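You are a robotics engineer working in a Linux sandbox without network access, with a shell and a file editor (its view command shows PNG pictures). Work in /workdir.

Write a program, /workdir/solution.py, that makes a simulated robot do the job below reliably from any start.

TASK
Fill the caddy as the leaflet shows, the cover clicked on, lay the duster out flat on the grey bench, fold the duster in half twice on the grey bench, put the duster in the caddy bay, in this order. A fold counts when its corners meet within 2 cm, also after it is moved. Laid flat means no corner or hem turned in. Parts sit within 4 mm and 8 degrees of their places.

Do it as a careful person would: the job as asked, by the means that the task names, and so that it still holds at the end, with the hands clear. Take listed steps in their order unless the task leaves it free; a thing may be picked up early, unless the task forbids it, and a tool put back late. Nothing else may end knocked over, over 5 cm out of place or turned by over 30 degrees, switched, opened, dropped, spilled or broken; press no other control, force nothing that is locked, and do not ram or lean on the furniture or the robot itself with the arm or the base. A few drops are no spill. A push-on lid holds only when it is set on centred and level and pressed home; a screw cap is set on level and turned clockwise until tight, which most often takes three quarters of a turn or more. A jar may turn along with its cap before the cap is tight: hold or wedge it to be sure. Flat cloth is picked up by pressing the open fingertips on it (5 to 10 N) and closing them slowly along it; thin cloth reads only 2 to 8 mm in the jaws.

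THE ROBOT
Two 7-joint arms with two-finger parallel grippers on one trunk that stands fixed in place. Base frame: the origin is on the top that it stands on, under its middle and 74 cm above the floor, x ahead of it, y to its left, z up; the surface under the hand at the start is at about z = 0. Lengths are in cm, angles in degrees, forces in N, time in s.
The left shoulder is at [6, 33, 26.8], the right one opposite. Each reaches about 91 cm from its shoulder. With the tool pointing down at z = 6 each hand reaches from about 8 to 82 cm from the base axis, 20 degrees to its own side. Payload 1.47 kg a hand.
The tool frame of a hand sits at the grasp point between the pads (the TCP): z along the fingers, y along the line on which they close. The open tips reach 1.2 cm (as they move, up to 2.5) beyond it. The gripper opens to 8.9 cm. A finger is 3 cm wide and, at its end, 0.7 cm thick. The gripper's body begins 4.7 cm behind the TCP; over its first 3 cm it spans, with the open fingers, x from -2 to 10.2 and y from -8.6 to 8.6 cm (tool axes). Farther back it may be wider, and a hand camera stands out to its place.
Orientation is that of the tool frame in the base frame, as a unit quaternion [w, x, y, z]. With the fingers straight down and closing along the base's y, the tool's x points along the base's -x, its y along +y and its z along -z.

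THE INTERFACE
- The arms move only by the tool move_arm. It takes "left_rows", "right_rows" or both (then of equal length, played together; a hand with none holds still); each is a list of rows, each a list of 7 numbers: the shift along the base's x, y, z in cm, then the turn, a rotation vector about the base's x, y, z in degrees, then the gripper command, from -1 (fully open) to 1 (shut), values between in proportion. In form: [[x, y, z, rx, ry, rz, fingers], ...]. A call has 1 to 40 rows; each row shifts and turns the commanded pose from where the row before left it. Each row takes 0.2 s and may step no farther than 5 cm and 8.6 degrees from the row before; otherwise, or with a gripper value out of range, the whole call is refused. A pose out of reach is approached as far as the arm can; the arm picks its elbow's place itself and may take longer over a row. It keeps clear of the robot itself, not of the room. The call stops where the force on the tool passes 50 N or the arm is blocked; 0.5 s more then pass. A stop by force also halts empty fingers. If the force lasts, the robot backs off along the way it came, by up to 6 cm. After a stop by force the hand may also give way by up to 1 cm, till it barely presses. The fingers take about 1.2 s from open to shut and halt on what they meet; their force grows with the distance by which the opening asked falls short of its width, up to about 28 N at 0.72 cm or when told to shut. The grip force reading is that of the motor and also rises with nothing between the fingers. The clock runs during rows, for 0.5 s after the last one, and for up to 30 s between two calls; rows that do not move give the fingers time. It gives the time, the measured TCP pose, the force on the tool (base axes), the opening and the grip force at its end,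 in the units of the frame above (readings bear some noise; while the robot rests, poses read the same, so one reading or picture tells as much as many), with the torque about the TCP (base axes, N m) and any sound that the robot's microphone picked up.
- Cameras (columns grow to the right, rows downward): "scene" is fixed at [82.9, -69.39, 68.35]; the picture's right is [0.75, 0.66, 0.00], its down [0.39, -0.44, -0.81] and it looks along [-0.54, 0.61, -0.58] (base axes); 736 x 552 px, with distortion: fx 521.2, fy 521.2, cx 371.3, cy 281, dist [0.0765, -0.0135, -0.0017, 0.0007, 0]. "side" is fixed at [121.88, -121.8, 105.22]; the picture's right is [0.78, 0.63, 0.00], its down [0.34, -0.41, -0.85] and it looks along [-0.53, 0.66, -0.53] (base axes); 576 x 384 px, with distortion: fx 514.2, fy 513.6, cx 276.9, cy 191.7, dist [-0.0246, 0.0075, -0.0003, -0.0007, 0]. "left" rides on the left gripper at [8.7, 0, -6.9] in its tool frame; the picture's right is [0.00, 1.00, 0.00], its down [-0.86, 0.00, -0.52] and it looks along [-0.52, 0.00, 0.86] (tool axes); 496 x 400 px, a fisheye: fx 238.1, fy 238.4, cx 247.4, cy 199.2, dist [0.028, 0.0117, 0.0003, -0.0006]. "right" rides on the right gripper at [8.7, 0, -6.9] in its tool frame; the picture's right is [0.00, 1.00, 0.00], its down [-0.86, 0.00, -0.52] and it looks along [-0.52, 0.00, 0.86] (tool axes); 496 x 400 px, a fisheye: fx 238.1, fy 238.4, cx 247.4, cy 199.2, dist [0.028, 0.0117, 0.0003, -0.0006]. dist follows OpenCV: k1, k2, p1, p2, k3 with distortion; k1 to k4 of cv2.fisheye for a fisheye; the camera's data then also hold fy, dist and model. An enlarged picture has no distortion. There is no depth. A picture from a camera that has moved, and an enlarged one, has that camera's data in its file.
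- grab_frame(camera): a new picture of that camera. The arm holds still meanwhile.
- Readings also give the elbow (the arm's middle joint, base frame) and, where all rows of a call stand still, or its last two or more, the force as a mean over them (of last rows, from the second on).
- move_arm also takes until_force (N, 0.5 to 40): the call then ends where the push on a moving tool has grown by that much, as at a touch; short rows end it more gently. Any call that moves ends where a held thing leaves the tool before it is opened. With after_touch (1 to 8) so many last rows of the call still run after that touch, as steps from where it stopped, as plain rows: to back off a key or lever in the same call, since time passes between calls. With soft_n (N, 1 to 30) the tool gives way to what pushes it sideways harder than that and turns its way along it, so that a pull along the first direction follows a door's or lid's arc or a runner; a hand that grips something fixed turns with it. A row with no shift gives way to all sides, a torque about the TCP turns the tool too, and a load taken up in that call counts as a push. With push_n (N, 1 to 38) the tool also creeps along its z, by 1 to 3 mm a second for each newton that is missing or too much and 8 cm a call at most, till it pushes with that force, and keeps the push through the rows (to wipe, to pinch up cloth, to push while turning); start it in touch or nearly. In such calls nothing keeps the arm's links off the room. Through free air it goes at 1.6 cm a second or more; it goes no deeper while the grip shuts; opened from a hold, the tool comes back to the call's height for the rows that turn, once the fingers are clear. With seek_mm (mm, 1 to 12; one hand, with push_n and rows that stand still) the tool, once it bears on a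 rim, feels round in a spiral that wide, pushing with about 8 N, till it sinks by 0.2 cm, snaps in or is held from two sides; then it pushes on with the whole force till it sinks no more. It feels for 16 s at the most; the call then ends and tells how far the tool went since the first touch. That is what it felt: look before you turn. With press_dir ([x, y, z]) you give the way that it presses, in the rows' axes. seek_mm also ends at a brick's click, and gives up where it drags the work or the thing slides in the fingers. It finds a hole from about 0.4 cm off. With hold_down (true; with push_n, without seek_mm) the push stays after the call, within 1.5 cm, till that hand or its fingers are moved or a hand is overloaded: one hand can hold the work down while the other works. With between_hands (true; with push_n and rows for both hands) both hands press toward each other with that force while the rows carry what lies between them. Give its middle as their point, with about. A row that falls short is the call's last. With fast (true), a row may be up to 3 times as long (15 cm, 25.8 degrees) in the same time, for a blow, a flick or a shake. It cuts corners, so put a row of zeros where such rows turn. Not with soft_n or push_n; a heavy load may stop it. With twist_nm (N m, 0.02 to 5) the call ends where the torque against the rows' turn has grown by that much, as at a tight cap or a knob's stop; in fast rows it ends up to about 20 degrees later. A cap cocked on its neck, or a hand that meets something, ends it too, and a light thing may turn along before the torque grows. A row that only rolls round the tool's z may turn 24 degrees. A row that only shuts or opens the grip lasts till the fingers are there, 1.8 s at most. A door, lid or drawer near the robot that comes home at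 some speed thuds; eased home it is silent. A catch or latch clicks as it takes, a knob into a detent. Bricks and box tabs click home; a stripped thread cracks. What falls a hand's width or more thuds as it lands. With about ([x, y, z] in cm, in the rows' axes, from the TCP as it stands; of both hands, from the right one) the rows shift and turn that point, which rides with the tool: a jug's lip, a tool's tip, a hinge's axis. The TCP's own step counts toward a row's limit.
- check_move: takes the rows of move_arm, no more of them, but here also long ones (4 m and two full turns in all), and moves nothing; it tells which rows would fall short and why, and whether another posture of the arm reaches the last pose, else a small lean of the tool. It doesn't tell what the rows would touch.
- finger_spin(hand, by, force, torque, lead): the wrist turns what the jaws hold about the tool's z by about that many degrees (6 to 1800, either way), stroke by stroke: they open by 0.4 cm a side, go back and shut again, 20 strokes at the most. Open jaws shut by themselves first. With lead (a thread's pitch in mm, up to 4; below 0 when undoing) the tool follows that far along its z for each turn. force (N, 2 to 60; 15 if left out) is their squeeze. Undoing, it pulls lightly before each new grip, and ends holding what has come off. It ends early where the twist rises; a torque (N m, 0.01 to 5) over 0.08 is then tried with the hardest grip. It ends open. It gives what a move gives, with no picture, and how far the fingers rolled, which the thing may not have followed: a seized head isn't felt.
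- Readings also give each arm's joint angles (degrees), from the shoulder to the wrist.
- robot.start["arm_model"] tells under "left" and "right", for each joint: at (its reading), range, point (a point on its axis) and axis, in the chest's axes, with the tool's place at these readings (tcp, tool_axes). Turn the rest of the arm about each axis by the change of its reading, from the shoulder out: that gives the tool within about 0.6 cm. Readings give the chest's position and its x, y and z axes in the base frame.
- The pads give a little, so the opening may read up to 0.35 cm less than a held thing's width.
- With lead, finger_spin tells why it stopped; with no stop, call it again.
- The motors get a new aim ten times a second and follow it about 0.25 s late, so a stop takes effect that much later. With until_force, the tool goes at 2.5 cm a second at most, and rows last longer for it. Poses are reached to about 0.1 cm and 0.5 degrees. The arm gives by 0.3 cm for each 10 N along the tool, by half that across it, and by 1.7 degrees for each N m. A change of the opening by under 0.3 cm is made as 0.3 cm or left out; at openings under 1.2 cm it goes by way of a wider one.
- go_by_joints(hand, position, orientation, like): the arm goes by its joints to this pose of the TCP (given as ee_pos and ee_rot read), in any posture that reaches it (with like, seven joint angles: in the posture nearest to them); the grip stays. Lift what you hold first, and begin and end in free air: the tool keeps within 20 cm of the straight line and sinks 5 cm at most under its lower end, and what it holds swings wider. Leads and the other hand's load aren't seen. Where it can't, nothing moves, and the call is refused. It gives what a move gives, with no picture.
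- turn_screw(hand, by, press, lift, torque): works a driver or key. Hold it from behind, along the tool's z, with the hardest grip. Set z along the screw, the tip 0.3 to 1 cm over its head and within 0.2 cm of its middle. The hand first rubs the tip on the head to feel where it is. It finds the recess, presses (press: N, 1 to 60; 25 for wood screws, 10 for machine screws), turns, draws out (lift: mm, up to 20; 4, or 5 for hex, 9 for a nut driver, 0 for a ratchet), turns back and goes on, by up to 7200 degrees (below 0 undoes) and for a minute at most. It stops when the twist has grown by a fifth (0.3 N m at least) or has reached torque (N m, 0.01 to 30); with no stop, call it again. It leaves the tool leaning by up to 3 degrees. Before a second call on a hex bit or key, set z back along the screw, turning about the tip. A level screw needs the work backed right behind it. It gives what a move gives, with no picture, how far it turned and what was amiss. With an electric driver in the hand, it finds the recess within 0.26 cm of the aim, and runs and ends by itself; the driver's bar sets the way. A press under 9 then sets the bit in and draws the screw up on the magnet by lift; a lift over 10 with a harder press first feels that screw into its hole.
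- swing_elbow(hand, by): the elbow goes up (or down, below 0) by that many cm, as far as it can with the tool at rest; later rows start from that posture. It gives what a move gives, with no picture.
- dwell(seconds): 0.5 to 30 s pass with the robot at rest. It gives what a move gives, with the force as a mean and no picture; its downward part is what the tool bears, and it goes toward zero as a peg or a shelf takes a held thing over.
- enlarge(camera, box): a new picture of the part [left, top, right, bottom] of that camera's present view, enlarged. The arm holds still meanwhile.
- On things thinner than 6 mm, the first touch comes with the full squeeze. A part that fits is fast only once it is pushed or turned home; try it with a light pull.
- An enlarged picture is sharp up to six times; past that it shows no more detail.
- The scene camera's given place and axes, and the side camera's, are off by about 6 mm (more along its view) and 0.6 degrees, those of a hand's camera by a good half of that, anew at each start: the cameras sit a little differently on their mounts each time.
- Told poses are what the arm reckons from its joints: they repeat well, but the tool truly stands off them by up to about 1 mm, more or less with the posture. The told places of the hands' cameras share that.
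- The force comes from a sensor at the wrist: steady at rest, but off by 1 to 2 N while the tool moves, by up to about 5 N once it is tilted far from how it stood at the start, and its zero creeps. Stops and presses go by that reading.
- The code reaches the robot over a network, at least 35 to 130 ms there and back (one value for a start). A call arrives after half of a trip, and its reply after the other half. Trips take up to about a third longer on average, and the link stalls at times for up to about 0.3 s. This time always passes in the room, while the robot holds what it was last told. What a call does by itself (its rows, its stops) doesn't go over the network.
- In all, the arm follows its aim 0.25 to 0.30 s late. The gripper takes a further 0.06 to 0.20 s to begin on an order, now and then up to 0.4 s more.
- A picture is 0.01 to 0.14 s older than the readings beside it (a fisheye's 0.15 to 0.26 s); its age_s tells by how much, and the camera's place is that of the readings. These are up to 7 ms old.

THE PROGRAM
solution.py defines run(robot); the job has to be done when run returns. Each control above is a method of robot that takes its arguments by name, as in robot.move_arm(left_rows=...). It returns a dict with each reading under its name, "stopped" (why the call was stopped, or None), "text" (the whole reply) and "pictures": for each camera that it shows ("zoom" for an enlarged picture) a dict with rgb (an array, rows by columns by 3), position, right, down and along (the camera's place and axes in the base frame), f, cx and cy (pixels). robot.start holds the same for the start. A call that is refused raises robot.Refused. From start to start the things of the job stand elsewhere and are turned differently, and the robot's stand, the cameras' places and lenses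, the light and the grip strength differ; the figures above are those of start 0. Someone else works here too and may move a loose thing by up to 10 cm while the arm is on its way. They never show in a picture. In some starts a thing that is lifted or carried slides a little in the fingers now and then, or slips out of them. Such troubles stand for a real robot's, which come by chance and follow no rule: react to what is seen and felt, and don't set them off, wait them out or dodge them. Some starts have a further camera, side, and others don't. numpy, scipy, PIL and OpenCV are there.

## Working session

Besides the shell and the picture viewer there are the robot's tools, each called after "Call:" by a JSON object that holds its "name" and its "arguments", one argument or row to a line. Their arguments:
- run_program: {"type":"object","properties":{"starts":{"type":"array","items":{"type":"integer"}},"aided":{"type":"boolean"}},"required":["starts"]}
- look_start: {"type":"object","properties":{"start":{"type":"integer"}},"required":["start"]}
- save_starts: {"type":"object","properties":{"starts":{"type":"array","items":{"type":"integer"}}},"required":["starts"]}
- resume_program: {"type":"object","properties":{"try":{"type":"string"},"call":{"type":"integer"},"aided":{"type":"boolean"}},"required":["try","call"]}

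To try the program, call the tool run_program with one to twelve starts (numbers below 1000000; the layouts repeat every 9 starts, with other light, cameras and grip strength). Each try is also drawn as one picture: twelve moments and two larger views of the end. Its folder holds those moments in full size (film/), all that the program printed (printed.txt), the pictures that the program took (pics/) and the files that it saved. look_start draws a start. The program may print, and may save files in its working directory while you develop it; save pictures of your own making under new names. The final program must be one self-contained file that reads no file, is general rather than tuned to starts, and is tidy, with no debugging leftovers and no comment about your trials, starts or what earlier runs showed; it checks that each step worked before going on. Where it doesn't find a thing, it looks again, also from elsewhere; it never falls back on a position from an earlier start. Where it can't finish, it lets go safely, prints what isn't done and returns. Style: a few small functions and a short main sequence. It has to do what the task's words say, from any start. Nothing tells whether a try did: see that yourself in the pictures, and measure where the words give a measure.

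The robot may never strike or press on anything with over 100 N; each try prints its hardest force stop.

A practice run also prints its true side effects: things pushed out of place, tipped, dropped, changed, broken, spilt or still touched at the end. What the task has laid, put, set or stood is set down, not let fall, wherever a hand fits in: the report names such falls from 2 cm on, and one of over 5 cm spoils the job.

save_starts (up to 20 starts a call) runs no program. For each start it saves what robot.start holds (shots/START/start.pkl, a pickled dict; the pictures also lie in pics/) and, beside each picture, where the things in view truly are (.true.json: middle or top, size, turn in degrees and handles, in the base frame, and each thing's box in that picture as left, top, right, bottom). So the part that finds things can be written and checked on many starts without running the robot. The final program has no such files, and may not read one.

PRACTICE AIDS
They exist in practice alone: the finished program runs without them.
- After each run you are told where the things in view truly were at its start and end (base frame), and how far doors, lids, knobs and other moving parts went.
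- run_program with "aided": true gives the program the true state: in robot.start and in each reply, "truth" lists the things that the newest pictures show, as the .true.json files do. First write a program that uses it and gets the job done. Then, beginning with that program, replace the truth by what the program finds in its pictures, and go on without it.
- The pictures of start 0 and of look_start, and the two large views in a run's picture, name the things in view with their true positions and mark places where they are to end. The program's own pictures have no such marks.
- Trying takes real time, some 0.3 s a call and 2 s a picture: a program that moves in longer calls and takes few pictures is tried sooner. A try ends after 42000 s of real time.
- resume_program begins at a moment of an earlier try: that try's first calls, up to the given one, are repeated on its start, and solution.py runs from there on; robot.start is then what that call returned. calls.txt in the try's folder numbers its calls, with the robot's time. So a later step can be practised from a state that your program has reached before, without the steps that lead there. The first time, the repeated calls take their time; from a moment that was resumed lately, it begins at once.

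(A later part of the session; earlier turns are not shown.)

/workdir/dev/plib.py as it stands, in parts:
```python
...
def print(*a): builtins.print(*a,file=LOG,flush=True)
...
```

```bash
cd /workdir && cat src/a_base.py src/b_arm.py
```

```text
"""Fill the cleaning caddy, then spread, fold and stow the duster.

Lengths are in cm, angles in degrees and forces in N, all in the robot's base frame.
"""
from collections import namedtuple
from itertools import combinations, compress, islice, permutations, product

import cv2
import numpy as np
from scipy.ndimage import gaussian_filter, map_coordinates, minimum_filter1d
from scipy.spatial import ConvexHull
from scipy.spatial.transform import Rotation

HANDS = ('left', 'right')
UP = np.array([0., 0., 1.])
OPEN = 8.9
HOVER = 20.
AMPLE = 2.5
PARK = {'left': ((50, 48, 45), 90), 'right': ((16, -68, 48), 180)}
# Posts are upright cylinders that the arms keep clear of: x, y, radius, top.
MAST = [(0, 0, 6, 10), (5, 0, 4, 10), (-1, 0, 3.5, 30), (-5, 0, 5, 85)]


class Setback(Exception):
    """A step didn't work; the robot looks again and retries."""


# ---------------------------------------------------------------- geometry

def unit(v):
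    return np.asarray(v, float) / np.linalg.norm(v, axis=-1, keepdims=True)


def heading(angle):
    return np.array([np.cos(np.radians(angle)), np.sin(np.radians(angle)), 0.])


def bearing(v):
    return np.degrees(np.arctan2(v[1], v[0]))


def at_height(p, z):
    return np.array([p[0], p[1], z], float)


def turn(axis, angle):
    return cv2.Rodrigues(np.radians(angle) * np.asarray(axis, float))[0]


def lean(toward, angle):
    """The turn that tips an upright thing toward a heading."""
    return turn(heading(toward + 90), angle)


def down(yaw, tilt=0.):
    """Tool axes with the fingers down, the camera behind the heading and the wrist tipped along it."""
    return lean(yaw, tilt) @ turn(UP, yaw) @ np.diag([-1., 1., -1.])


def tip_length(width):
    """How far the fingertips reach beyond the TCP at an opening."""
    return np.sqrt(5.5 ** 2 - (width / 2 - .9) ** 2) - 3


def by_tips(tips, axes, width):
    """The waypoint (TCP, tool axes, opening) that puts the fingertips at a place."""
    return tips - tip_length(width) * axes[:, 2], axes, width


# ---------------------------------------------------------------- arms

class Arm:
    """Kinematics and rough shape of one arm, for many postures at once."""

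    def __init__(self, model, chest):
        self.at = np.array(model['at'])
        self.range = np.array(model['range'])
        self.points = np.array(model['point']) + chest
        self.axes = np.array([unit(axis) for axis in model['axis']])
        self.tcp = np.array(model['tcp']) + chest
        self.tool = Rotation.from_matrix(np.array(model['tool_axes']).T).as_matrix()
        self.shoulder = self.points[0]

    def forward(self, q):
        """The TCP, the tool's axes, and each joint's point and axis."""
        spin, shift = np.tile(np.eye(3), (len(q), 1, 1)), np.zeros((len(q), 3))
        points, axes = [], []
        for point, axis, angle in zip(self.points, self.axes, np.radians(q - self.at).T):
            points.append(spin @ point + shift)
            axes.append(spin @ axis)
            cross = np.cross(np.eye(3), axis)
            spin = spin @ (np.eye(3) + np.multiply.outer(np.sin(angle), cross)
                           + np.multiply.outer(1 - np.cos(angle), cross @ cross))
            shift = points[-1] - spin @ point
        return spin @ self.tcp + shift, spin @ self.tool, np.stack(points, 1), np.stack(axes, 1)

    def reach(self, q, p, axes, rounds=3, free=np.ones(7)):
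        """The postures that least joint motion leads to, and by how much they miss."""
        for _ in range(rounds):
            tcp, tool, points, pivots = self.forward(q)
            gain = np.concatenate([np.cross(pivots, tcp[:, None] - points) / 30, pivots], 2) * free[:, None]
            miss = np.c_[(p - tcp) / 30, np.cross(tool, axes, axis=1).sum(2) / 2]
            step = (gain @ np.linalg.solve(gain.swapaxes(1, 2) @ gain + 1e-3 * np.eye(6), miss[..., None]))[..., 0]
            q = q + np.degrees(step / np.maximum(1, 2 * np.abs(step).max(1, keepdims=True)))
        return q, 30 * np.linalg.norm(miss, axis=1)

    def upright(self, p, axes):
        """The postures with the elbow straight up that reach these poses."""
        q = np.tile([0., 0, 0, 125, 0, 55, 0], (len(p), 1))
        q[:, 0] = bearing((p - 20 * axes[:, :, 2] - self.shoulder).T) * self.axes[0, 2]
        roll = self.forward(q)[1].swapaxes(1, 2) @ axes
        q[:, 6] = bearing([roll[:, 0, 0] + roll[:, 1, 1], roll[:, 1, 0] - roll[:, 0, 1]])
        q[:, 6] *= np.sign(self.axes[6] @ self.tool[:, 2])
        q = self.reach(q, p, axes, 12, np.array([1, 1, 0, 1, 1, 1, 1]))[0]
        q[:, 6] = (q[:, 6] + 180) % 360 - 180
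        return q

    def balls(self, q, width):
        """Balls (x, y, z, radius) that cover the fingers (the first four), the hand and the arm."""
        tcp, tool, points, axes = self.forward(q)
        knuckle, back = np.interp(width, [0, 4, OPEN], [4.4, 6.1, 7.7]), np.interp(width, [0, 4, OPEN], [4.4, 5.1, 7])
        half = [(0, width / 2 + .2, tip_length(width) - 1.4, 1.4), (0, width / 2 + .8, -2.4, 1.5),
                (0, knuckle, -back, 1), (.4, 2.6, -7.4, 2.9), (0, 1.6, -12.5, 3.9)]
        hand = np.array([(x, side * y, z, r) for x, y, z, r in half for side in (1, -1)]
                        + [(-3.7, 0, -10, 2.6), (9.2, 0, -8.3, 1.9), (5.5, 0, -10.7, 1.2), (0, 0, -18, 4.3),
                           (0, 0, -24.7, 5)])
        wrist, elbow = points[:, 5], points[:, 3]
        back = axes[:, 4] * np.sign(((elbow - wrist) * axes[:, 4]).sum(1, keepdims=True))
        links = [wrist + k * back for k in (0, 10, 20, 30)] + [elbow, (points[:, 2] + self.shoulder) / 2]
        links += [points[:, 0] + k * axes[:, 1] for k in (-8, 8)] + [points[:, 0] - k * UP for k in (0, 10, 20)]
        centres = np.concatenate([tcp[:, None] + hand[:, :3] @ tool.swapaxes(1, 2), np.stack(links, 1)], 1)
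        return centres, np.r_[hand[:, 3], 6.5, 6, 6, 7, 7.5, 8, 7, 7, 9, 8.8, 9]

    def ease(self, q):
        """How far (in cm, roughly) a posture is from a joint's end, a stretched arm or an elbow far behind."""
        elbow = self.forward(q)[2][:, 3]
        slack = np.minimum(q - self.range[:, 0], self.range[:, 1] - q).min(1)
        behind = np.max([(elbow - self.shoulder) @ heading(np.copysign(way, self.shoulder[1])) for way in (130, 155, 180)], 0)
        return np.min([(slack - 5) / 4, (q[:, 3] - 38) / 8, (np.abs(q[:, 5]) - 8) / 4, (13.5 - behind) / 2,
                       (elbow[:, 2] - 30) / 2], 0)


def between(start, end, share):
    """Waypoints part of the way from start to end."""
    swing = Rotation.from_matrix(end[1] @ start[1].swapaxes(-1, -2)).as_rotvec()
    return (start[0] + share * (end[0] - start[0]), Rotation.from_rotvec(share * swing).as_matrix() @ start[1],
            start[2] + share * (end[2] - start[2]))


def steps_needed(start, end, length, angle):
    swing = Rotation.from_matrix(end[1] @ start[1].swapaxes(-1, -2)).magnitude()
    shift = np.linalg.norm(end[0] - start[0], axis=-1)
    return int(np.ceil(max(np.max(shift) / length, np.degrees(np.max(swing)) / angle, 1)))


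def gap(one, other):
    """The least distance between two sets of balls."""
    (a, ra), (b, rb) = one, other
    square = (a ** 2).sum(-1)[..., None] + (b ** 2).sum(-1)[..., None, :] - 2 * a @ b.swapaxes(-1, -2)
    return (np.sqrt(np.maximum(square, 0)) - ra[:, None] - rb).min((-1, -2))


def post_gap(balls, posts):
    centres, radii = balls
    posts = np.array(posts, float)
    aside = np.linalg.norm(centres[:, :, None, :2] - posts[:, :2], axis=3) - posts[:, 2]
    above = centres[:, :, None, 2] - posts[:, 3]
    return (np.hypot(np.maximum(aside, 0), np.maximum(above, 0)) - radii[:, None]).min((1, 2))


class Rig:
    """Plans and makes the arms' moves. A stroke gives each hand that takes part a list of waypoints."""

    def __init__(self, robot):
        self.robot, self.now = robot, robot.start
        chest = np.array(robot.start['chest position'])
        self.arms = {h: Arm(robot.start['arm_model'][h], chest) for h in HANDS}
        self.asked = {h: self.width(h) for h in HANDS}
        self.rest = {h: (np.array(p, float), down(yaw), OPEN) for h, (p, yaw) in PARK.items()}
        self.posts, self.sounds = {}, ''
        self.chance, self.whim = np.random.default_rng(0), 0

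    def width(self, hand):
        return self.now[hand + '_grip_width']

    def pose(self, hand):
        axes = Rotation.from_quat(np.roll(self.now[hand + '_ee_rot'], -1)).as_matrix()
        return np.array(self.now[hand + '_ee_pos']), axes, self.asked[hand]

    def posture(self, hand, waypoint):
        return self.arms[hand].upright(waypoint[0][None], waypoint[1][None])

    def sweep(self, paths, ignore=()):
        """Steps through many paths for each hand, all with the same openings.

        Yields the balls of both arms, and the room that each moving one has on its own.
        """
        paths = {h: [(np.array([path[k][0] for path in many]), np.array([path[k][1] for path in many]), way[2])
                     for k, way in enumerate(many[0])] for h, many in paths.items()}
        posts = sum((group for name, group in self.posts.items() if name not in ignore), MAST)
        q = {h: self.arms[h].upright(*path[0][:2]) for h, path in paths.items()}
        balls, room = {h: self.arms[h].balls(self.posture(h, self.rest[h]), OPEN) for h in HANDS}, {}
        for k in range(len(next(iter(paths.values())))):
            legs = {h: (path[max(k - 1, 0)], path[k]) for h, path in paths.items()}
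            count = max(steps_needed(*leg, 5, 20) for leg in legs.values())
            for share in np.arange(1, count + 1) / count:
                for h, leg in legs.items():
                    p, axes, width = between(*leg, share)
                    q[h], miss = self.arms[h].reach(q[h], p, axes)
                    balls[h] = centres, radii = self.arms[h].balls(q[h], width)
                    own = gap((centres[:, :15], radii[:15]), (centres[:, -6:], radii[-6:]))
                    room[h] = np.min([self.arms[h].ease(q[h]), np.where(miss > .3, -miss, np.inf), own,
                                      post_gap(balls[h], posts) - .3, 2 * ((centres[..., 2] - radii)[:, 4:-3].min(1) - 1)], 0)
                yield balls['left'], balls['right'], room

    def margins(self, strokes, ignore=()):
        """The least room that each stroke leaves."""
        steps = self.sweep({h: [stroke[h] for stroke in strokes] for h in strokes[0]}, ignore)
        return np.min([np.min([gap(left, right), *room.values()], 0) for left, right, room in steps], 0)

    def choose(self, options, ignore=()):
        """Of (cost, stroke, ...) options, the one that best weighs its cost against the room it leaves, if any is safe.

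        The whim blurs the costs, so that a retry goes about it in another way.
        """
        best, top, groups = None, -np.inf, {}
        options = sorted(((cost + self.whim * self.chance.random(), *rest) for cost, *rest in options), key=lambda o: o[0])
        for k, option in enumerate(options):
            kind = str([(h, [way[2] for way in path]) for h, path in option[1].items()])
            groups.setdefault((k // 200, kind), []).append(option)
        for group in groups.values():
            if AMPLE - group[0][0] > top:
                room = self.margins([option[1] for option in group], ignore)
                worth = np.where(room > 0, np.minimum(room, AMPLE) - [option[0] for option in group], -np.inf)
                if worth.max() > top:
                    best, top = group[worth.argmax()], worth.max()
        return best

    def pairs(self, paths):
        """The best (cost, stroke) options for both hands that can be made of each hand's (cost, path) options."""
        fit = {}
        for hand, options in paths.items():
            room = self.margins([{hand: path} for _, path in options]) if options else np.zeros(0)
            fit[hand] = sorted(compress(options, room > 0), key=lambda option: option[0])[:50]
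            if not fit[hand]:
                return []
        steps = self.sweep({hand: [path for _, path in options] for hand, options in fit.items()})
        least = np.min([np.minimum(gap((left[0][:, None], left[1]), right), np.minimum.outer(room['left'], room['right']))
                        for left, right, room in steps], 0).ravel()
        options = [(left[0] + right[0], {'left': left[1], 'right': right[1]}) for left, right in product(*map(fit.get, HANDS))]
        order = np.argsort([cost for cost, _ in options] - np.minimum(least, AMPLE))
        return [options[k] for k in order if least[k] > 0][:40]

    def follow(self, stroke, pace=3., **how):
        """Moves through the waypoints in straight lines, pace cm to a row. Tells why it stopped, if it did."""
        last, rows = {h: self.pose(h) for h in stroke}, {h: [] for h in stroke}
        for ways in zip(*stroke.values()):
            count = max(steps_needed(last[h], way, pace, min(8, 4 * pace)) for h, way in zip(stroke, ways))
            for h, (p, axes, width) in zip(stroke, ways):
                swing = Rotation.from_matrix(axes @ last[h][1].T).as_rotvec(degrees=True)
                rows[h] += [[*(p - last[h][0]) / count, *swing / count, w]
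                            for w in np.linspace(last[h][2], width, count + 1)[1:]]
                last[h] = p, axes, width
        return self.play(rows, **how)

    def play(self, rows, **how):
        """Plays rows of shift, turn and opening."""
        for first in range(0, len(next(iter(rows.values()))), 40):
            part = {h: np.array(rows[h][first:first + 40], float) for h in rows}
            self.asked.update({h: part[h][-1, 6] for h in part})
            self.now = self.robot.move_arm(**{h + '_rows': np.c_[r[:, :6], np.clip(1 - 2 * r[:, 6] / OPEN, -1, 1)].tolist()
                                              for h, r in part.items()}, **how)
            self.sounds += self.now.get('heard', '')
            if self.now['stopped'] or 'out of reach' in self.now['text']:
                return self.now['stopped'] or 'out of reach'
        return None

    def move(self, stroke, pace=3., least=-1, **how):
        """Follows a stroke to its end, or to a touch if asked. What the fingers hold is lost at an opening under least."""
        for ways in zip(*stroke.values()):
            for _ in range(3):
                stopped = self.follow({hand: [way] for hand, way in zip(stroke, ways)}, pace, **how)
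                if min(map(self.width, stroke)) < least:
                    raise Setback('it slipped out of the fingers')
                if 'left the tool' not in str(stopped):
                    break
            if stopped and not how:
                raise Setback(stopped)

    def grip(self, hands, width):
        return self.play({h: [[0, 0, 0, 0, 0, 0, width]] for h in hands})

    def rise(self):
        """Lifts each hand that is still low."""
        poses = {h: self.pose(h) for h in HANDS}
        low = {h: [(at_height(p, HOVER), axes, width)] for h, (p, axes, width) in poses.items() if p[2] < HOVER - 3}
        if low:
            self.follow(low)

    def let_go(self):
        """Sets down whatever the hands hold, and lifts them."""
        held = {h: self.pose(h) for h in HANDS if self.asked[h] == 0 and self.width(h) > .25}
        if held:
            self.follow({h: [(at_height(p, 3), axes, 0)] for h, (p, axes, _) in held.items()}, .5, until_force=4)
            self.grip(held, min(OPEN, max(map(self.width, held)) + 2.5))
        self.rise()

    def jump(self, hand, waypoint):
        """Takes an empty hand by its joints to a waypoint, ending with the elbow up."""
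        start, end = np.array(self.now[hand + '_joint angles']), self.posture(hand, waypoint)[0]
        if np.abs(end - start).max() < 8 and np.linalg.norm(self.pose(hand)[0] - waypoint[0]) < .3:
            return
        postures = np.linspace(start, end, 2 + int(abs(end[0] - start[0]) / 65))[1:]
        places, tools = self.arms[hand].forward(postures)[:2]
        places[-1], tools[-1] = waypoint[:2]
        for p, axes, like in zip(places, tools, postures):
            quaternion = np.roll(Rotation.from_matrix(axes).as_quat(), 1)
            self.now = self.robot.go_by_joints(hand=hand, position=p.tolist(), orientation=quaternion.tolist(),
                                               like=like.tolist())
            if self.now['stopped']:
                raise Setback(self.now['stopped'])

    def begin(self, stroke):
        """Brings the hands to a stroke's first waypoints and parks the one that has no part in it."""
        self.rise()
        if len(stroke) == 2:
            self.jump('left', self.rest['left'])
        for hand in sorted(HANDS[::-1], key=lambda h: h in stroke):
            self.jump(hand, stroke[hand][0] if hand in stroke else self.rest[hand])
        for hand, path in stroke.items():
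            if abs(self.asked[hand] - path[0][2]) > .2:
                self.grip([hand], path[0][2])

    def take_up(self, options, ignore=()):
        """Chooses a stroke and begins it, passing over those whose start the robot refuses."""
        options = list(options)
        for _ in range(5):
            option = self.choose(options, ignore)
            if option is None:
                raise Setback('no safe way for the arms')
            try:
                self.begin(option[1])
                return option
            except self.robot.Refused:
                hand, path = next(iter(option[1].items()))
                options = [o for o in options if hand not in o[1] or np.abs(o[1][hand][0][1] - path[0][1]).max() > .3]
        raise Setback('the robot finds no way to the start')
```

```bash
cd /workdir && cat src/d_things.py src/e_eyes.py src/f_parts.py
```

```text
# ---------------------------------------------------------------- things

def marker(colour):
    """The cap, and as much of the barrel as shows above a socket."""
    return [barrel(colour, (.68, 7.4), (.68, 11.1), (.5, 11.25)), barrel('white', (.66, 3.4), (.66, 7.4))]


# Each thing stands on its frame's origin, and is looked for by its first piece.
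SHAPES = {
    'caddy': [block('teal', 28.05, 20.05, 0, .6), block('teal', 20.1, 20.1, 0, 2.55, x=4.05),
              barrel('teal', (2.42, .6), (2.42, 3.9), x=-10, y=6.85),
              barrel('orange', (1.1, .6), (1.1, 4.05), x=-8, y=1.2)],
    'board': [block('wood', 8.4, 2.9, .9, 3.75, x=4.3, y=5), block('green', 20, 20, .2, .9)],
    'bottle': [barrel('blue', (1.87, 0), (1.87, 8.25), (1.3, 8.55)), barrel('white', (1.1, 8.55), (1.1, 9.8), (.67, 11.4))],
    'cover': [barrel('white', (1.45, 3.3), (1.45, 3.35))],
    'black marker': marker('dark'),
    'orange marker': marker('orange'),
    'eraser': [block('red', 6.9, 3.55, .7, 3.15), block('felt', 6.9, 3.5, 0, .7)],
}
# The ways in which a thing can lie besides upright, as turns about its x and y.
TUMBLES = {'bottle': [(0, 90)], 'black marker': [(0, 90)], 'orange marker': [(0, 90)],
           'eraser': [(90, 0), (180, 0), (0, 90)]}
# The score from which a fit counts.
SURE = {'caddy': .55, 'board': .45, 'bottle': .5, 'cover': .82, 'black marker': .53, 'orange marker': .53, 'eraser': .47}
FLAT = (3, 3, .01, .01, .01, 20)
LEVEL = (2, 2, 2, .01, .01, 20)
FREE = (2, 2, 2, 20, 20, 20)


def find(views, name, around, radius):
    """The pose of a thing that best fits the views, and its score."""
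    pieces, best = SHAPES[name], (None, 0)
    spans = np.geomspace(max(np.ptp(piece.points) for piece in pieces) / 4 + .3, .2, 7)
    fixed = name in ('caddy', 'board')
    heights = pieces[0].middle[2:] if fixed else np.arange(.7, 13)
    for place, long_way in islice(spots(views, pieces[0], around, radius, heights), 12 if pieces[0].colour == 'dark' else 5):
        for tumble, yaw, loose in product([(0, 0)] + TUMBLES.get(name, []), (long_way, long_way + 180),
                                          [FLAT] if fixed else [LEVEL, FREE]):
            axes = turn(UP, yaw) @ turn((*tumble, 0), 1)
            pose, score = fit(views, pieces, (place - axes @ pieces[0].middle, axes), loose, spans)
            if min((pose[0] + piece.points @ pose[1].T)[:, 2].min() for piece in pieces) < -.7:
                continue
            if score - .04 * (loose is FREE) > best[1]:
                best = pose, score - .04 * (loose is FREE)
    return best


def posts_of(name, pose):
    """Posts that cover a thing."""
    for piece in SHAPES[name]:
        points = pose[0] + piece.points @ pose[1].T
        ways = np.linalg.eigh(np.cov(points[:, :2].T))[1]
        radius, length = np.ptp(points[:, :2] @ ways, axis=0) / 2
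        if points[:, 2].max() > 1:
            for along in np.linspace(radius - length, length - radius, round(2 * length / radius - 1)):
                yield *points.mean(0)[:2] + along * ways[:, 1], radius, points[:, 2].max()


class Eyes:
    """Looks with the hands' cameras, and keeps the poses of the things found."""

    def __init__(self, rig):
        self.rig, self.poses, self.looks = rig, {}, 0
        self.duster, self.trailed = np.array([30., 0, 0]), np.zeros(3)
        self.fix = {h: np.zeros(6) for h in HANDS}
        self.first = {h: (rig.pose(h), self.shoot(h)) for h in HANDS}

    def shoot(self, hand, target=None, span=None):
        """The hand camera's whole view, or an enlarged one of span cm round a target."""
        if span is None:
            return View(self.rig.robot.grab_frame(camera=hand)['pictures'][hand], hand, self.fix[hand])
        (then, first), now = self.first[hand], self.rig.pose(hand)
        point, size = then[0] + then[1] @ now[1].T @ (target - now[0]), np.array(first.rgb.shape[1::-1])
        half = min(first.picture['f'] * np.arctan(span / 2 / np.linalg.norm(point - first.origin)), size[1] / 2 - 10)
        middle = np.clip(first.project(point), half, size - 1 - half)
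        box = np.r_[middle - half, middle + half].astype(int).tolist()
        return View(self.rig.robot.enlarge(camera=hand, box=box)['pictures']['zoom'], hand, self.fix[hand])

    def look(self, target, span=None, count=2, hands=HANDS, distance=38):
        """Views of a place from different sides, and from others at each call."""
        views, taken, self.looks = [], [], self.looks + 1
        for _ in range(count):
            options = []
            for hand, yaw, tilt in product(hands, range(0, 360, 30), (-10, 10, 30)):
                axes = down(yaw, tilt)
                p = target - axes @ ((8.7, 0, -6.9) + distance * np.array([-.33, 0, .945]))
                cost = (sum(3 * max(0, heading(yaw) @ heading(other) + .5) for other in taken) + (tilt + 10) / 30
                        + heading(yaw) @ heading(137 * self.looks) / 3)
                if p[0] > 12 and abs(p[1]) < 55:
                    options.append((cost, {hand: [(p, axes, OPEN)]}, hand, yaw))
            _, _, hand, yaw = self.rig.take_up(options)
            taken.append(yaw)
            views.append(self.shoot(hand, target, span))
        return views

    def note(self, name, pose):
        self.poses[name], self.rig.posts[name] = pose, list(posts_of(name, pose))

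    def survey(self):
        """Finds the caddy and the board, and from the caddy's outline how the cameras sit on the hands."""
        views = [view for hand, y in zip(HANDS, (20, -20))
                 for view in self.look(np.array([33, y, 0]), hands=[hand], distance=50)]
        for name in ('caddy', 'board'):
            pose, score = find(views, name, (35, 0), 65)
            if score < SURE[name] / 4:
                raise Setback(f'the {name} is not in sight')
            self.note(name, pose)
        pose = self.poses['caddy']
        views = [view for hand in HANDS for view in self.look(pose[0], 42, 3, [hand])]
        pose, score = fit(views, SHAPES['caddy'], pose, FLAT, [1.5, 1, .6, .3, .2, .15], list(self.fix.values()))
        if score < SURE['caddy']:
            raise Setback('the caddy is not clear to see')
        self.note('caddy', pose)
        self.search('board', [], [self.poses['board'][0]])
        return True

    def spot(self, names, place):
        """Looks round a place, notes those of the things that lie there, and tells which they are."""
        views = self.look(at_height(place, 3), 36)
        fits = {name: find(views, name, place, 17) for name in names}
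        found = [name for name in names if fits[name][1] > SURE[name]]
        for name in found:
            self.note(name, fits[name][0])
        return found

    def search(self, name, others, places):
        """Looks for a thing at likely places, then all over the bench."""
        grid = sorted(product((18, 38, 58), range(-40, 41, 20)), key=lambda p: np.hypot(*(p - places[0][:2])))
        for place in places * 2 + grid:
            try:
                if name in self.spot([name, *others], place):
                    return
            except (Setback, self.rig.robot.Refused):
                continue
        raise Setback(f'the {name} is not to be found')

    def review_caddy(self):
        """Looks at the caddy's seats and notes where it now stands. Gives the views."""
        pose = self.poses['caddy']
        views = self.look(pose[0] + pose[1] @ (-8, 0, 4), 38)
        pose, score = fit(views, SHAPES['caddy'], pose, FLAT, [3, 2, 1, .6, .3, .2, .15])
        if score > SURE['caddy']:
            self.note('caddy', pose)
        else:
            self.search('caddy', [], [pose[0]])
        return views

    def confirm(self, hand, name):
        """Checks from where the hand is that a thing has stayed in its place."""
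        pieces, (p, axes) = SHAPES[name], self.poses[name]
        view = self.shoot(hand, p + axes @ pieces[0].middle, 12 + np.ptp(pieces[0].points))
        pose, score = fit([view], pieces, (p, axes), FLAT, [1, .6, .3, .2])
        if score < .3 or np.linalg.norm(pose[0] - p) > .65:
            raise Setback(f'the {name} has moved')


# ---------------------------------------------------------------- filling the caddy

# In the leaflet's order: the grip's height on the upright part, how much of its foot the fingers leave free,
# its seat in the caddy, and what it goes onto.
Part = namedtuple('Part', 'grip foot seat onto')
PARTS = {'bottle': Part(7.1, .4, (-10, 6.9, .6), 'caddy'),
         'cover': Part(3.1, .3, (-10, 6.9, 9.15), 'bottle'),
         'black marker': Part(9, .1, (-12.35, 1.2, .6), 'caddy'),
         'orange marker': Part(9, .1, (-8, 1.2, .6), 'caddy'),
         'eraser': Part(1.9, 1.5, (-9.9, -5.6, .6), 'caddy')}
# What shows of a part in its seat.
SEATED = {**SHAPES, 'eraser': [block('red', 6.9, 3.55, 1.2, 3.15)]}
TILTS = sorted({side * tilt for side in (1, -1) for tilt in (0, 20, 35, 45, 55, 65, 90, 110, 135, 160)})
STILL = [0] * 7
GRIPPED = .8


def seat(eyes, name):
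    p, axes = eyes.poses['caddy']
    return p + axes @ PARTS[name].seat, axes @ turn(UP, 90)


def slant(axes):
    """The angle in radians by which the z of some axes is off straight down."""
    return np.arccos(np.clip(-axes[2, 2], -1, 1))


def depth(name, axes, point):
    """How far a part that is turned so reaches below one of its points."""
    return max(point @ axes[2], *(((point - piece.points) @ axes[2]).max() for piece in SHAPES[name]))


def passes(rig, name, feet, reach):
    """Whether a part whose foot takes this way clears all that stands about."""
    way = np.concatenate([np.linspace(*leg, 40) for leg in zip(feet, feet[1:])])
    posts = np.array([post for other, posts in rig.posts.items() if other != name for post in posts])
    aside = np.linalg.norm(way[:, None, :2] - posts[:, :2], axis=2) - posts[:, 2]
    return not ((aside < reach + .8) & (way[:, 2:] < posts[:, 3] + .5)).any()


def grasps(name, start, end, grip):
    """The ways to hold a part that is turned so at the start and the end: tool axes in its frame, TCP and width."""
    for yaw, tilt in product(range(0, 360, 90 if name == 'eraser' else 15), TILTS):
        hold = down(yaw, tilt)
        ups = start[2] @ hold, end[2] @ hold
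        if ups[0][2] < -.6 and ups[1][2] < -.4 and max(abs(ups[0][1]), abs(ups[1][1])) < (.4 if name == 'eraser' else .2):
            width = round(np.ptp(SHAPES[name][0].points @ hold[:, 1]), 1)
            deepest = min((PARTS[name].foot + 1.5 * abs(up[0]) - depth(name, axes, grip)) / up[2]
                          for up, axes in zip(ups, (start, end)))
            yield hold, grip - max(tip_length(width) - deepest, 0) * hold[:, 2], width


def transfers(rig, name, pose, goal, spins):
    """The strokes that could take a part from a pose to a goal, which may be spun about its own axis."""
    body, upright = SHAPES[name][0], min(pose[1][2, 2], goal[1][2, 2]) > .9
    grip = PARTS[name].grip * UP if upright else body.middle
    for (hold, tcp, width), level in product(grasps(name, pose[1], goal[1], grip), (9, 15)):
        first, start = pose[1] @ hold, pose[0] + pose[1] @ tcp
        back, opening = first[:, 2] / first[2, 2], min(width + 1.7, OPEN)
        hanging = max(depth(name, axes, tcp) for _, axes in (pose, goal))
        lifted = start + 4 * UP
        high = lifted + max(level + hanging - lifted[2], 0) * back
        feet = np.array([lifted, high, at_height(goal[0] + goal[1] @ tcp, high[2])]) - (pose[1] @ tcp if upright else hanging * UP)
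        if not passes(rig, name, feet[1 - upright:], np.ptp(body.points[:, :2]) / 2 if upright else hanging + 2):
            continue
        pick = [(start + rise * back, first, opening) for rise in (max(HOVER - start[2], 9), 5.5, 0)]
        for hand, spin in product(HANDS, spins):
            axes = goal[1] @ turn(UP, spin)
            end, last = goal[0] + axes @ tcp, axes @ hold
            swing = Rotation.from_matrix(last @ first.T).magnitude()
            path = pick + [(lifted, first, width), (high, first, width), (at_height(end, high[2]), last, width),
                           (end, last, width), (end - 6 * last[:, 2], last, opening)]
            if swing < 3:
                yield 1.6 * slant(first) + .8 * slant(last) + swing / 3 + level / 20 + width, {hand: path}, hand


def rests(rig, eyes, name):
    """Free places on the board and in the bay, and the poses in which a part could be put down there."""
    body = SHAPES[name][0]
    tumbles = [(0, 90)] if 'marker' in name else [(0, 0), (0, 90)] + [(0, -90), (90, 0), (-90, 0)] * (name == 'eraser')
    places = ('board', (-4, -4, .9)), ('board', (4, -4, .9)), ('caddy', (6, 0, .6))
    for tumble, (thing, place), yaw in product(tumbles, places, range(0, 360, 45)):
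        place, axes = eyes.poses[thing][0] + eyes.poses[thing][1] @ place, turn(UP, yaw) @ turn((*tumble, 0), 1)
        if thing == 'caddy' or passes(rig, name, [place, place], 4):
            yield place + depth(name, axes, body.middle) * UP - axes @ body.middle, axes


def plan_transfer(rig, eyes, name, ignore):
    """The strokes that take a part to its seat or else to a rest from where it can get there, and where they take it."""
    (p, axes), goal = eyes.poses[name], seat(eyes, name)
    spins = range(0, 360, 180 if name == 'eraser' else 30)
    if name != 'eraser' and axes[2, 2] < .9:
        axes = turn(UP, bearing(axes[:, 2])) @ lean(0, 180 - np.degrees(slant(axes)))
    options = list(transfers(rig, name, (p, axes), goal, spins))
    if rig.choose(options, ignore):
        return options, None
    for rest in rests(rig, eyes, name):
        options = list(transfers(rig, name, (p, axes), rest, [0]))
        if rig.choose(options, ignore) and rig.choose(transfers(rig, name, rest, goal, spins), ignore):
            return options, rest
    raise Setback(f'no safe way to take the {name}')


def pick(rig, eyes, name, hand, path):
    """Closes the fingers on a part, looking on the way whether it's still there. Gives the rest of the path."""
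    _, near, grasp, *onward = path
    eyes.confirm(hand, name)
    rig.move({hand: [near]})
    eyes.confirm(hand, name)
    rig.move({hand: [grasp]}, .5, until_force=5)
    short = (rig.pose(hand)[0] - grasp[0]) @ grasp[1]
    if np.linalg.norm(short) > 1.3:
        raise Setback(f'the fingers met something above the {name}')
    rig.grip([hand], 0)
    if abs(rig.width(hand) - onward[0][2]) > .6:
        raise Setback(f'the {name} is not in the fingers')
    return [(p + short[2] * axes[:, 2], axes, 0) for p, axes, _ in (grasp, *onward)]


def insert(rig, hand, waypoint):
    """Lowers a part till it bears, and feels for the hole if that is too high."""
    p, axes, _ = waypoint
    for force in (4, 6):
        rig.move({hand: [(p - 1.5 * UP, axes, 0)]}, .4, GRIPPED, until_force=force)
        if rig.pose(hand)[0][2] < p[2] + .5:
            return
    rig.play({hand: [STILL] * 3}, push_n=10, seek_mm=5, press_dir=[0, 0, -1])


def transfer(rig, eyes, name):
    """Takes a part to its seat; if the way there is spoilt, it is put back."""
    ignore = name, 'caddy', PARTS[name].onto
    options, rest = plan_transfer(rig, eyes, name, ignore)
    _, stroke, hand = rig.take_up(options, ignore)
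    grasp, lifted, high, over, placed, _ = pick(rig, eyes, name, hand, stroke[hand])
    try:
        rig.move({hand: [lifted, high, over]}, least=GRIPPED)
        if not rest and over[1][2, 2] < -.8:
            eyes.confirm(hand, 'caddy')
    except Setback:
        if rig.width(hand) > GRIPPED:
            rig.move({hand: [high, lifted]}, least=GRIPPED)
            insert(rig, hand, grasp)
        raise
    rig.sounds = ''
    insert(rig, hand, placed)
    rig.grip([hand], stroke[hand][-1][2])
    rig.move({hand: stroke[hand][-1:]})
    eyes.note(name, rest or seat(eyes, name))
    if rest:
        raise Setback(f'the {name} needs another grip')


def press_cover(rig, eyes):
    """Presses on the cover with the shut fingertips, ever harder, unless or until it is heard to snap on."""
    def clicked():
        return rig.sounds.rfind('snap') > rig.sounds.rfind('pop')

    if clicked():
        return
    top = seat(eyes, 'cover')[0] + 3.4 * UP
    options = []
    for hand, yaw, tilt in product(HANDS, range(0, 360, 30), (0, 15)):
        axes = down(yaw, tilt)
        tips = top + 1.5 * np.sign(tilt) * axes[:, 0]
        options.append((tilt / 5, {hand: [by_tips(tips + rise * UP, axes, 0) for rise in (7, 1)]}, hand))
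    _, stroke, hand = rig.take_up(options, ignore=('cover', 'bottle'))
    eyes.confirm(hand, 'caddy')
    rig.move(stroke)
    for force in (10, 18, 26, 33, 38):
        if not clicked():
            rig.play({hand: [STILL] * 8}, push_n=force, press_dir=[0, 0, -1])
    rig.rise()
    if not clicked() or not seated(eyes, 'cover'):
        raise Setback('the cover has not clicked on')


def seated(eyes, name):
    """Looks whether a part is in its seat."""
    views = eyes.review_caddy()
    pose, score = fit(views, SEATED[name], seat(eyes, name), LEVEL, [.6, .4, .25, .15])
    return score > .5 and np.abs(pose[0] - seat(eyes, name)[0]).max() < .5


def stow(rig, eyes, name):
    """Puts one part in its seat and looks whether it is there. On a later go it first looks where it has got to."""
    again = rig.whim > 0
    under_hand = min((rig.pose(hand)[0] for hand in HANDS), key=lambda p: p[2])
    if not (again and seated(eyes, name)):
        if again or name not in eyes.poses:
            places = [eyes.poses[thing][0] for thing in (name, 'board', 'caddy') if thing in eyes.poses]
            eyes.search(name, list(PARTS)[list(PARTS).index(name) + 1:], [under_hand] * again + places)
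        transfer(rig, eyes, name)
        if not seated(eyes, name):
            raise Setback(f'the {name} is not in its seat')
    eyes.note(name, seat(eyes, name))
    if name == 'cover':
        press_cover(rig, eyes)
    return True
```

```bash
cd /workdir && cat dev/spy.py dev/cspy.py dev/s11.py dev/ev4.py; ls runs | tail -15; ls runs/058_start129; nproc; python3 -c "import mujoco" 
```

```text
# ---- dev spy
import builtins, pickle, time
np.set_printoptions(precision=2,suppress=True,linewidth=200)
_LOG=open('log.txt','w'); _RIG=[]; _VIEWS=[]
def note(*a): builtins.print('[%.0f #%d]'%(_RIG[0].now['t'],_N[0]) if _RIG else '',*a,file=_LOG,flush=True)
def print(*a): note('PRINT',*a); builtins.print(*a)
_N=[0]
def _wrap(owner,name,show):
    f=owner[name] if isinstance(owner,dict) else getattr(owner,name)
    def g(*a,**k):
        r=f(*a,**k); show(r,*a,**k); return r
    if isinstance(owner,dict): owner[name]=g
    else: setattr(owner,name,g)
class _Robot:
    def __init__(s,r): s._r=r; s.start=r.start; s.Refused=r.Refused
    def __getattr__(s,n):
        def f(**k):
            _N[0]+=1
            try: x=getattr(s._r,n)(**k)
            except s.Refused as e: note('REFUSED',n,{a:np.round(b,1).tolist() if a!='hand' else b for a,b in k.items() if 'rows' not in a},str(e)[:100]); raise
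            s.last=x
            ex=[l[:160] for l in x['text'].split('\n') if not l.startswith(('t:','left_','right_','chest','hardest','head pan','stops so','stopped','left joints','right joints'))] if n in('move_arm','go_by_joints') else []
            if n in('move_arm','go_by_joints') and (x['stopped'] or ex or len([a for a in k if 'rows' not in a]) and n=='move_arm'):
                note(' ',n,{a:b for a,b in k.items() if 'rows' not in a and n=='move_arm'},*[f"{h[0]} {np.array(x[h+'_ee_pos'])} F{np.array(x[h+'_force']).round(1)} w{x[h+'_grip_width']}" for h in HANDS if h+'_rows' in k or k.get('hand')==h],(x['stopped'] or '')[:60],*ex)
            return x
        return f
_wrap(Rig,'__init__',lambda r,s,*a:_RIG.append(s))
_IN=[0]
_find=find
def find(views,name,*a):
    _IN[0]=1; r=_find(views,name,*a); _IN[0]=0
    note('find',name,r[0] and r[0][0],r[0] and 'yaw %.0f up %.2f'%(bearing(r[0][1][:,0]),r[0][1][2,2]),'%.2f'%r[1]); return r
_wrap(globals(),'fit',lambda r,views,pieces,pose,*a:_IN[0] or note('fit',len(views),[n for n in SHAPES if SHAPES[n] is pieces or SEATED[n] is pieces],r[0][0]-pose[0],'%.2f'%r[1]))
_wrap(Eyes,'shoot',lambda v,s,h,*a:_VIEWS.append(dict(n=_N[0],hand=h,pic=v.picture,fix=v.fix.copy(),truth=s.rig.robot.last.get('truth'),poses=dict(s.poses))))
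_wrap(Rig,'choose',lambda r,s,*a,**k:r and len(next(iter(r[1].values())))>1 and note('chose %.2f'%r[0],list(r[1]),'room',s.margins([r[1]],*a[1:],**k)))
_run=run
def run(robot):
    t0=time.time()
    try: _run(_Robot(robot))
    finally:
        note('END real %.0f'%(time.time()-t0)); pickle.dump(_VIEWS,open('views.pkl','wb'))

# ---- dev cloth spy
_P={}
def _truth():
    for t in _RIG[0].robot.last.get('truth') or []:
        if t['name']=='duster': return t
def _rel(t):
    c=np.array(t['own_corners']); D=np.linalg.norm(c[:,None,:2]-c[:,:2],axis=2)
    return 'open %.2f top %.1f '%(t['lies_open'],t['top_z'])+str(c.round(1).tolist()).replace(' ','')+' d '+str(np.sort(D[np.triu_indices(4,1)]).round(1))
def _saw(r,eyes):
    t=_truth(); _VIEWS[-1]['outline']=r[0]
    note('SEE',t and _rel(t))
_wrap(globals(),'see_duster',_saw)
_wrap(globals(),'box_of',lambda r,*a:note('BOX',str(r[0][:,:2].round(1).tolist()).replace(' ',''),'stray %.1f'%r[1]))
for _n in ('spread','fold_once','fold_again','carry'): _wrap(globals(),_n,lambda r,*a,n=_n:note('DID',n))
def _who(p):
    t=_truth()
    if not t: return '?'
    d=np.linalg.norm(np.array(t['own_corners'])*(1,1,0)-p,axis=1); return 'c%d:%.1f'%(d.argmin(),d.min())
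_wrap(globals(),'hem_ends',lambda G,rig,outline:note('TIPS',*['%.1f %s'%(s,_who(p)) for s,p,_ in tips_of(outline)]))
_wrap(globals(),'spreads',lambda o,rig,sq,tips:note('TRY',*[_who(t[1]) for t in tips],len(o)))
_EV=[]
def _ev(kind,**k): _EV.append(dict(kind=kind,n=_N[0],par={a:globals()[a] for a in _P.get('names',())},**k)); pickle.dump(_EV,open('events.pkl','wb'))
_pinch=pinch
def pinch(rig,stroke,layers):
    t=_truth()
    try: _pinch(rig,stroke,layers)
    finally: _ev('pinch',layers=layers,stroke=stroke,truth=t,w={h:rig.width(h) for h in stroke},pose={h:rig.pose(h) for h in stroke})
_wrap(globals(),'see_duster',lambda r,eyes:_ev('see',outline=r[0],truth=_truth()))
_wrap(globals(),'creasing',lambda r,*a:note('CREASE %.3f'%r))
for _n in ('fold_once','fold_again','carry'): _wrap(globals(),_n,lambda r,*a:_ev('lay',r=r,stroke=[e for e in _EV if e['kind']=='pinch'][-1]['stroke']))
def resume_from(path):
    def fill(rig,eyes):
        D=pickle.load(open(path,'rb'))
        for v in D: eyes.fix[v['hand']][:]=v['fix']
        for n,p in D[-1]['poses'].items(): eyes.note(n,p)
        return True
    globals()['fill_caddy']=fill
_SN=[]; _SC={}; _EYES=[]
_wrap(Eyes,'__init__',lambda r,s,*a:_EYES.append(s))
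def _jpg(rgb,w=400): return cv2.imencode('.jpg',cv2.resize(rgb[...,::-1],(w,w*rgb.shape[0]//rgb.shape[1]),interpolation=cv2.INTER_AREA))[1]
def snap(rig,tag,hands,scene=True,span=16):
    T=[rig.pose(h)[0]+2.4*rig.pose(h)[1][:,2] for h in hands]
    for h,t in zip(hands,T):
        _SN.append((tag,_N[0],h,_jpg(_EYES[0].shoot(h,t-UP,span).picture['rgb']))); _VIEWS.pop()
    if scene:
        P=rig.robot.start['pictures'].get('scene') or rig.robot.grab_frame(camera='scene')['pictures']['scene']
        d=np.mean(T,0)-P['position']; z=d@P['along']; c=np.array([P['cx']+P['f']*(d@P['right'])/z,P['cy']+P['f']*(d@P['down'])/z]); r=P['f']*(6+16*len(hands))/2/z
        c=np.clip(c,r,np.array(P['rgb'].shape[1::-1])-1-r)
        _SN.append((tag,_N[0],'scene',_jpg(rig.robot.enlarge(camera='scene',box=np.r_[c-r,c+r].astype(int).tolist())['pictures']['zoom']['rgb'],500)))
    t=_truth(); note('SNAP',tag,*[x.round(1) for x in T],t and str(np.round(t['own_corners'],1).tolist()).replace(' ',''))
    pickle.dump(_SN,open('snaps.pkl','wb'))

# ---- study: two-stage release, carry variants
_S=dict(tag=None,carries=0,next=None); _P['names']=('VAR',); VAR=''
def _hash(): return int(abs(_RIG[0].robot.start['pictures']['scene']['position'][0])*100)
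_play=Rig.play
def play(s,rows,**how):
    r=_play(s,rows,**how); hands=list(rows)
    if _S['tag'] and s.pose(hands[0])[0][2]<8.5: snap(s,_S['tag'],hands,scene=_S['tag'][0]!='s')
    return r
Rig.play=play
_open=open_out
def open_out(*a): _S['next']='sp'; _open(*a)
_once=fold_once
def fold_once(*a): _S['next']='f1'; return _once(*a)
_shelv=shelvings
def shelvings(*a): _S['next']='c%d'%_S['carries']; return _shelv(*a)
_pressed=lay_pressed
def lay_pressed(rig,stroke,*a):
    _S['tag']=None if a else _S['next']; _S['carries']+=str(_S['next'])[0]=='c'
    try: _pressed(rig,stroke,*a)
    finally: _S['tag']=None
_hauls=hauls
def hauls(*a): _S['next']=None; return _hauls(*a)
_tend=tend_duster
def tend_duster(rig,eyes,folds):
    _S['n']=_S.get('n',0)+1
    if _S['n']>11: return True
    if not _S['carries']: return _tend(rig,eyes,folds)
    outline,views=see_duster(eyes); corners,stray=box_of(outline,folds[0]); creasing(views,corners)
    if _S['carries']>1 or rig.whim>1: return True
    folds[0]=carry(rig,eyes,shelvings(rig,eyes,corners),4)@folds[0]
# layer offsets (u: from spine 1, v: from spine 2; z) relative to bottom corner, after fold 2 and after the carry
import sys,glob,pickle,numpy as np
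np.set_printoptions(precision=1,suppress=True,linewidth=200)
def tl(w): return np.sqrt(5.5**2-(w/2-.9)**2)-3
def tips(w): return w[0]+tl(w[2])*w[1][:,2]
un=lambda v:v/np.linalg.norm(v)
def show(c,order,u,v):
    r=np.c_[(c-c[order[0]])@u,(c-c[order[0]])@v,c[:,2]][order]
    D=np.linalg.norm(c[:,None,:2]-c[:,:2],axis=2).max()
    return ' '.join('%4.1f,%4.1f,%3.1f|'%tuple(x) for x in r[1:])+' max %.1f'%D
for d in sorted(sum((glob.glob('runs/'+g) for g in sys.argv[1:]),[])):
    try: E=pickle.load(open(d+'/events.pkl','rb'))
    except Exception: continue
    order=None
    for i,e in enumerate(E):
        if e['kind']!='lay': continue
        p=[x for x in E[:i] if x['kind']=='pinch'][-1]; s=e['stroke']
        see=next((x for x in E[i:] if x['kind']=='see'),None)
        if not see or not see['truth']: continue
        c=np.array(see['truth']['own_corners']); c0=np.array(p['truth']['own_corners']); path=next(iter(s.values()))
        if len(s)==2 and p['layers']==1 and see['truth']['lies_open']<.6 and p['truth']['lies_open']>.9:
            L,R=tips(s['left'][2]),tips(s['right'][2])
            top=[np.linalg.norm(c0[:,:2]-q[:2],axis=1).argmin() for q in (L,R)]
            bot=[min(set(range(4))-set(top),key=lambda k:np.linalg.norm(c[k]-c[t])) for t in top]
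            left=un((c[bot[0]]-c[bot[1]])*(1,1,0)); u=np.cross(left,[0,0,1.]); v=-left
            order=[bot[1],top[1],top[0],bot[0]]
            print(d[5:],*e['par'].values(),'F1 L %.1f %.1f R %.1f %.1f'%tuple(x for k in (0,1) for x in ((c[top[k]]-c[bot[k]])@u,(c[top[k]]-c[bot[k]])@v)),'top',see['truth']['top_z'],*([] if not e.get('mid') else ['%.1f'%((np.array(e['mid']['own_corners'])[top[k]]-np.array(e['mid']['own_corners'])[bot[k]])@u) for k in (0,1)]))
        elif order and p['layers']==2: print('   F2',show(c,order,u,v),*p['w'].values(),'tilt %.0f'%np.degrees(np.arcsin(path[0][1][:,2]@u)))
        elif order and p['layers']==4:
            pp=next(iter(p["stroke"].values())); a0=un((tips(pp[1])-tips(pp[0]))*(1,1,0)); a1=e['r']@a0
            an=np.arctan2(a1[1],a1[0])-np.arctan2(a0[1],a0[0]); Rz=np.array([[np.cos(an),-np.sin(an),0],[np.sin(an),np.cos(an),0],[0,0,1]])
            print('   CA',*e['par'].values(),show(c,order,Rz@u,Rz@v),*p['w'].values(),'open',see['truth']['lies_open'],'top',see['truth']['top_z']); u,v=Rz@u,Rz@v
057_start126
057_start127
057_start128
058_start129
058_start130
058_start131
058_start132
058_start133
058_start134
058_start135
058_start136
058_start137
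058_start138
058_start139
058_start140
calls.txt
events.pkl
film
film.png
log.txt
pics
printed.txt
snaps.pkl
solution.py
views.pkl
2
```

```bash
cd /workdir && python3 -c "import mujoco; print(mujoco.__version__)"; python3 -m pip list 2>/dev/null | head -50; which gcc g++ cc clang; free -g | head -2
```

```text
3.10.0
               total        used        free      shared  buff/cache   available
Mem:               3           0           3           0           0           3which: no gcc in (/usr/local/sbin:/usr/local/bin:/usr/sbin:/usr/bin:/sbin:/bin)
which: no g++ in (/usr/local/sbin:/usr/local/bin:/usr/sbin:/usr/bin:/sbin:/bin)
which: no cc in (/usr/local/sbin:/usr/local/bin:/usr/sbin:/usr/bin:/sbin:/bin)
which: no clang in (/usr/local/sbin:/usr/local/bin:/usr/sbin:/usr/bin:/sbin:/bin)
```

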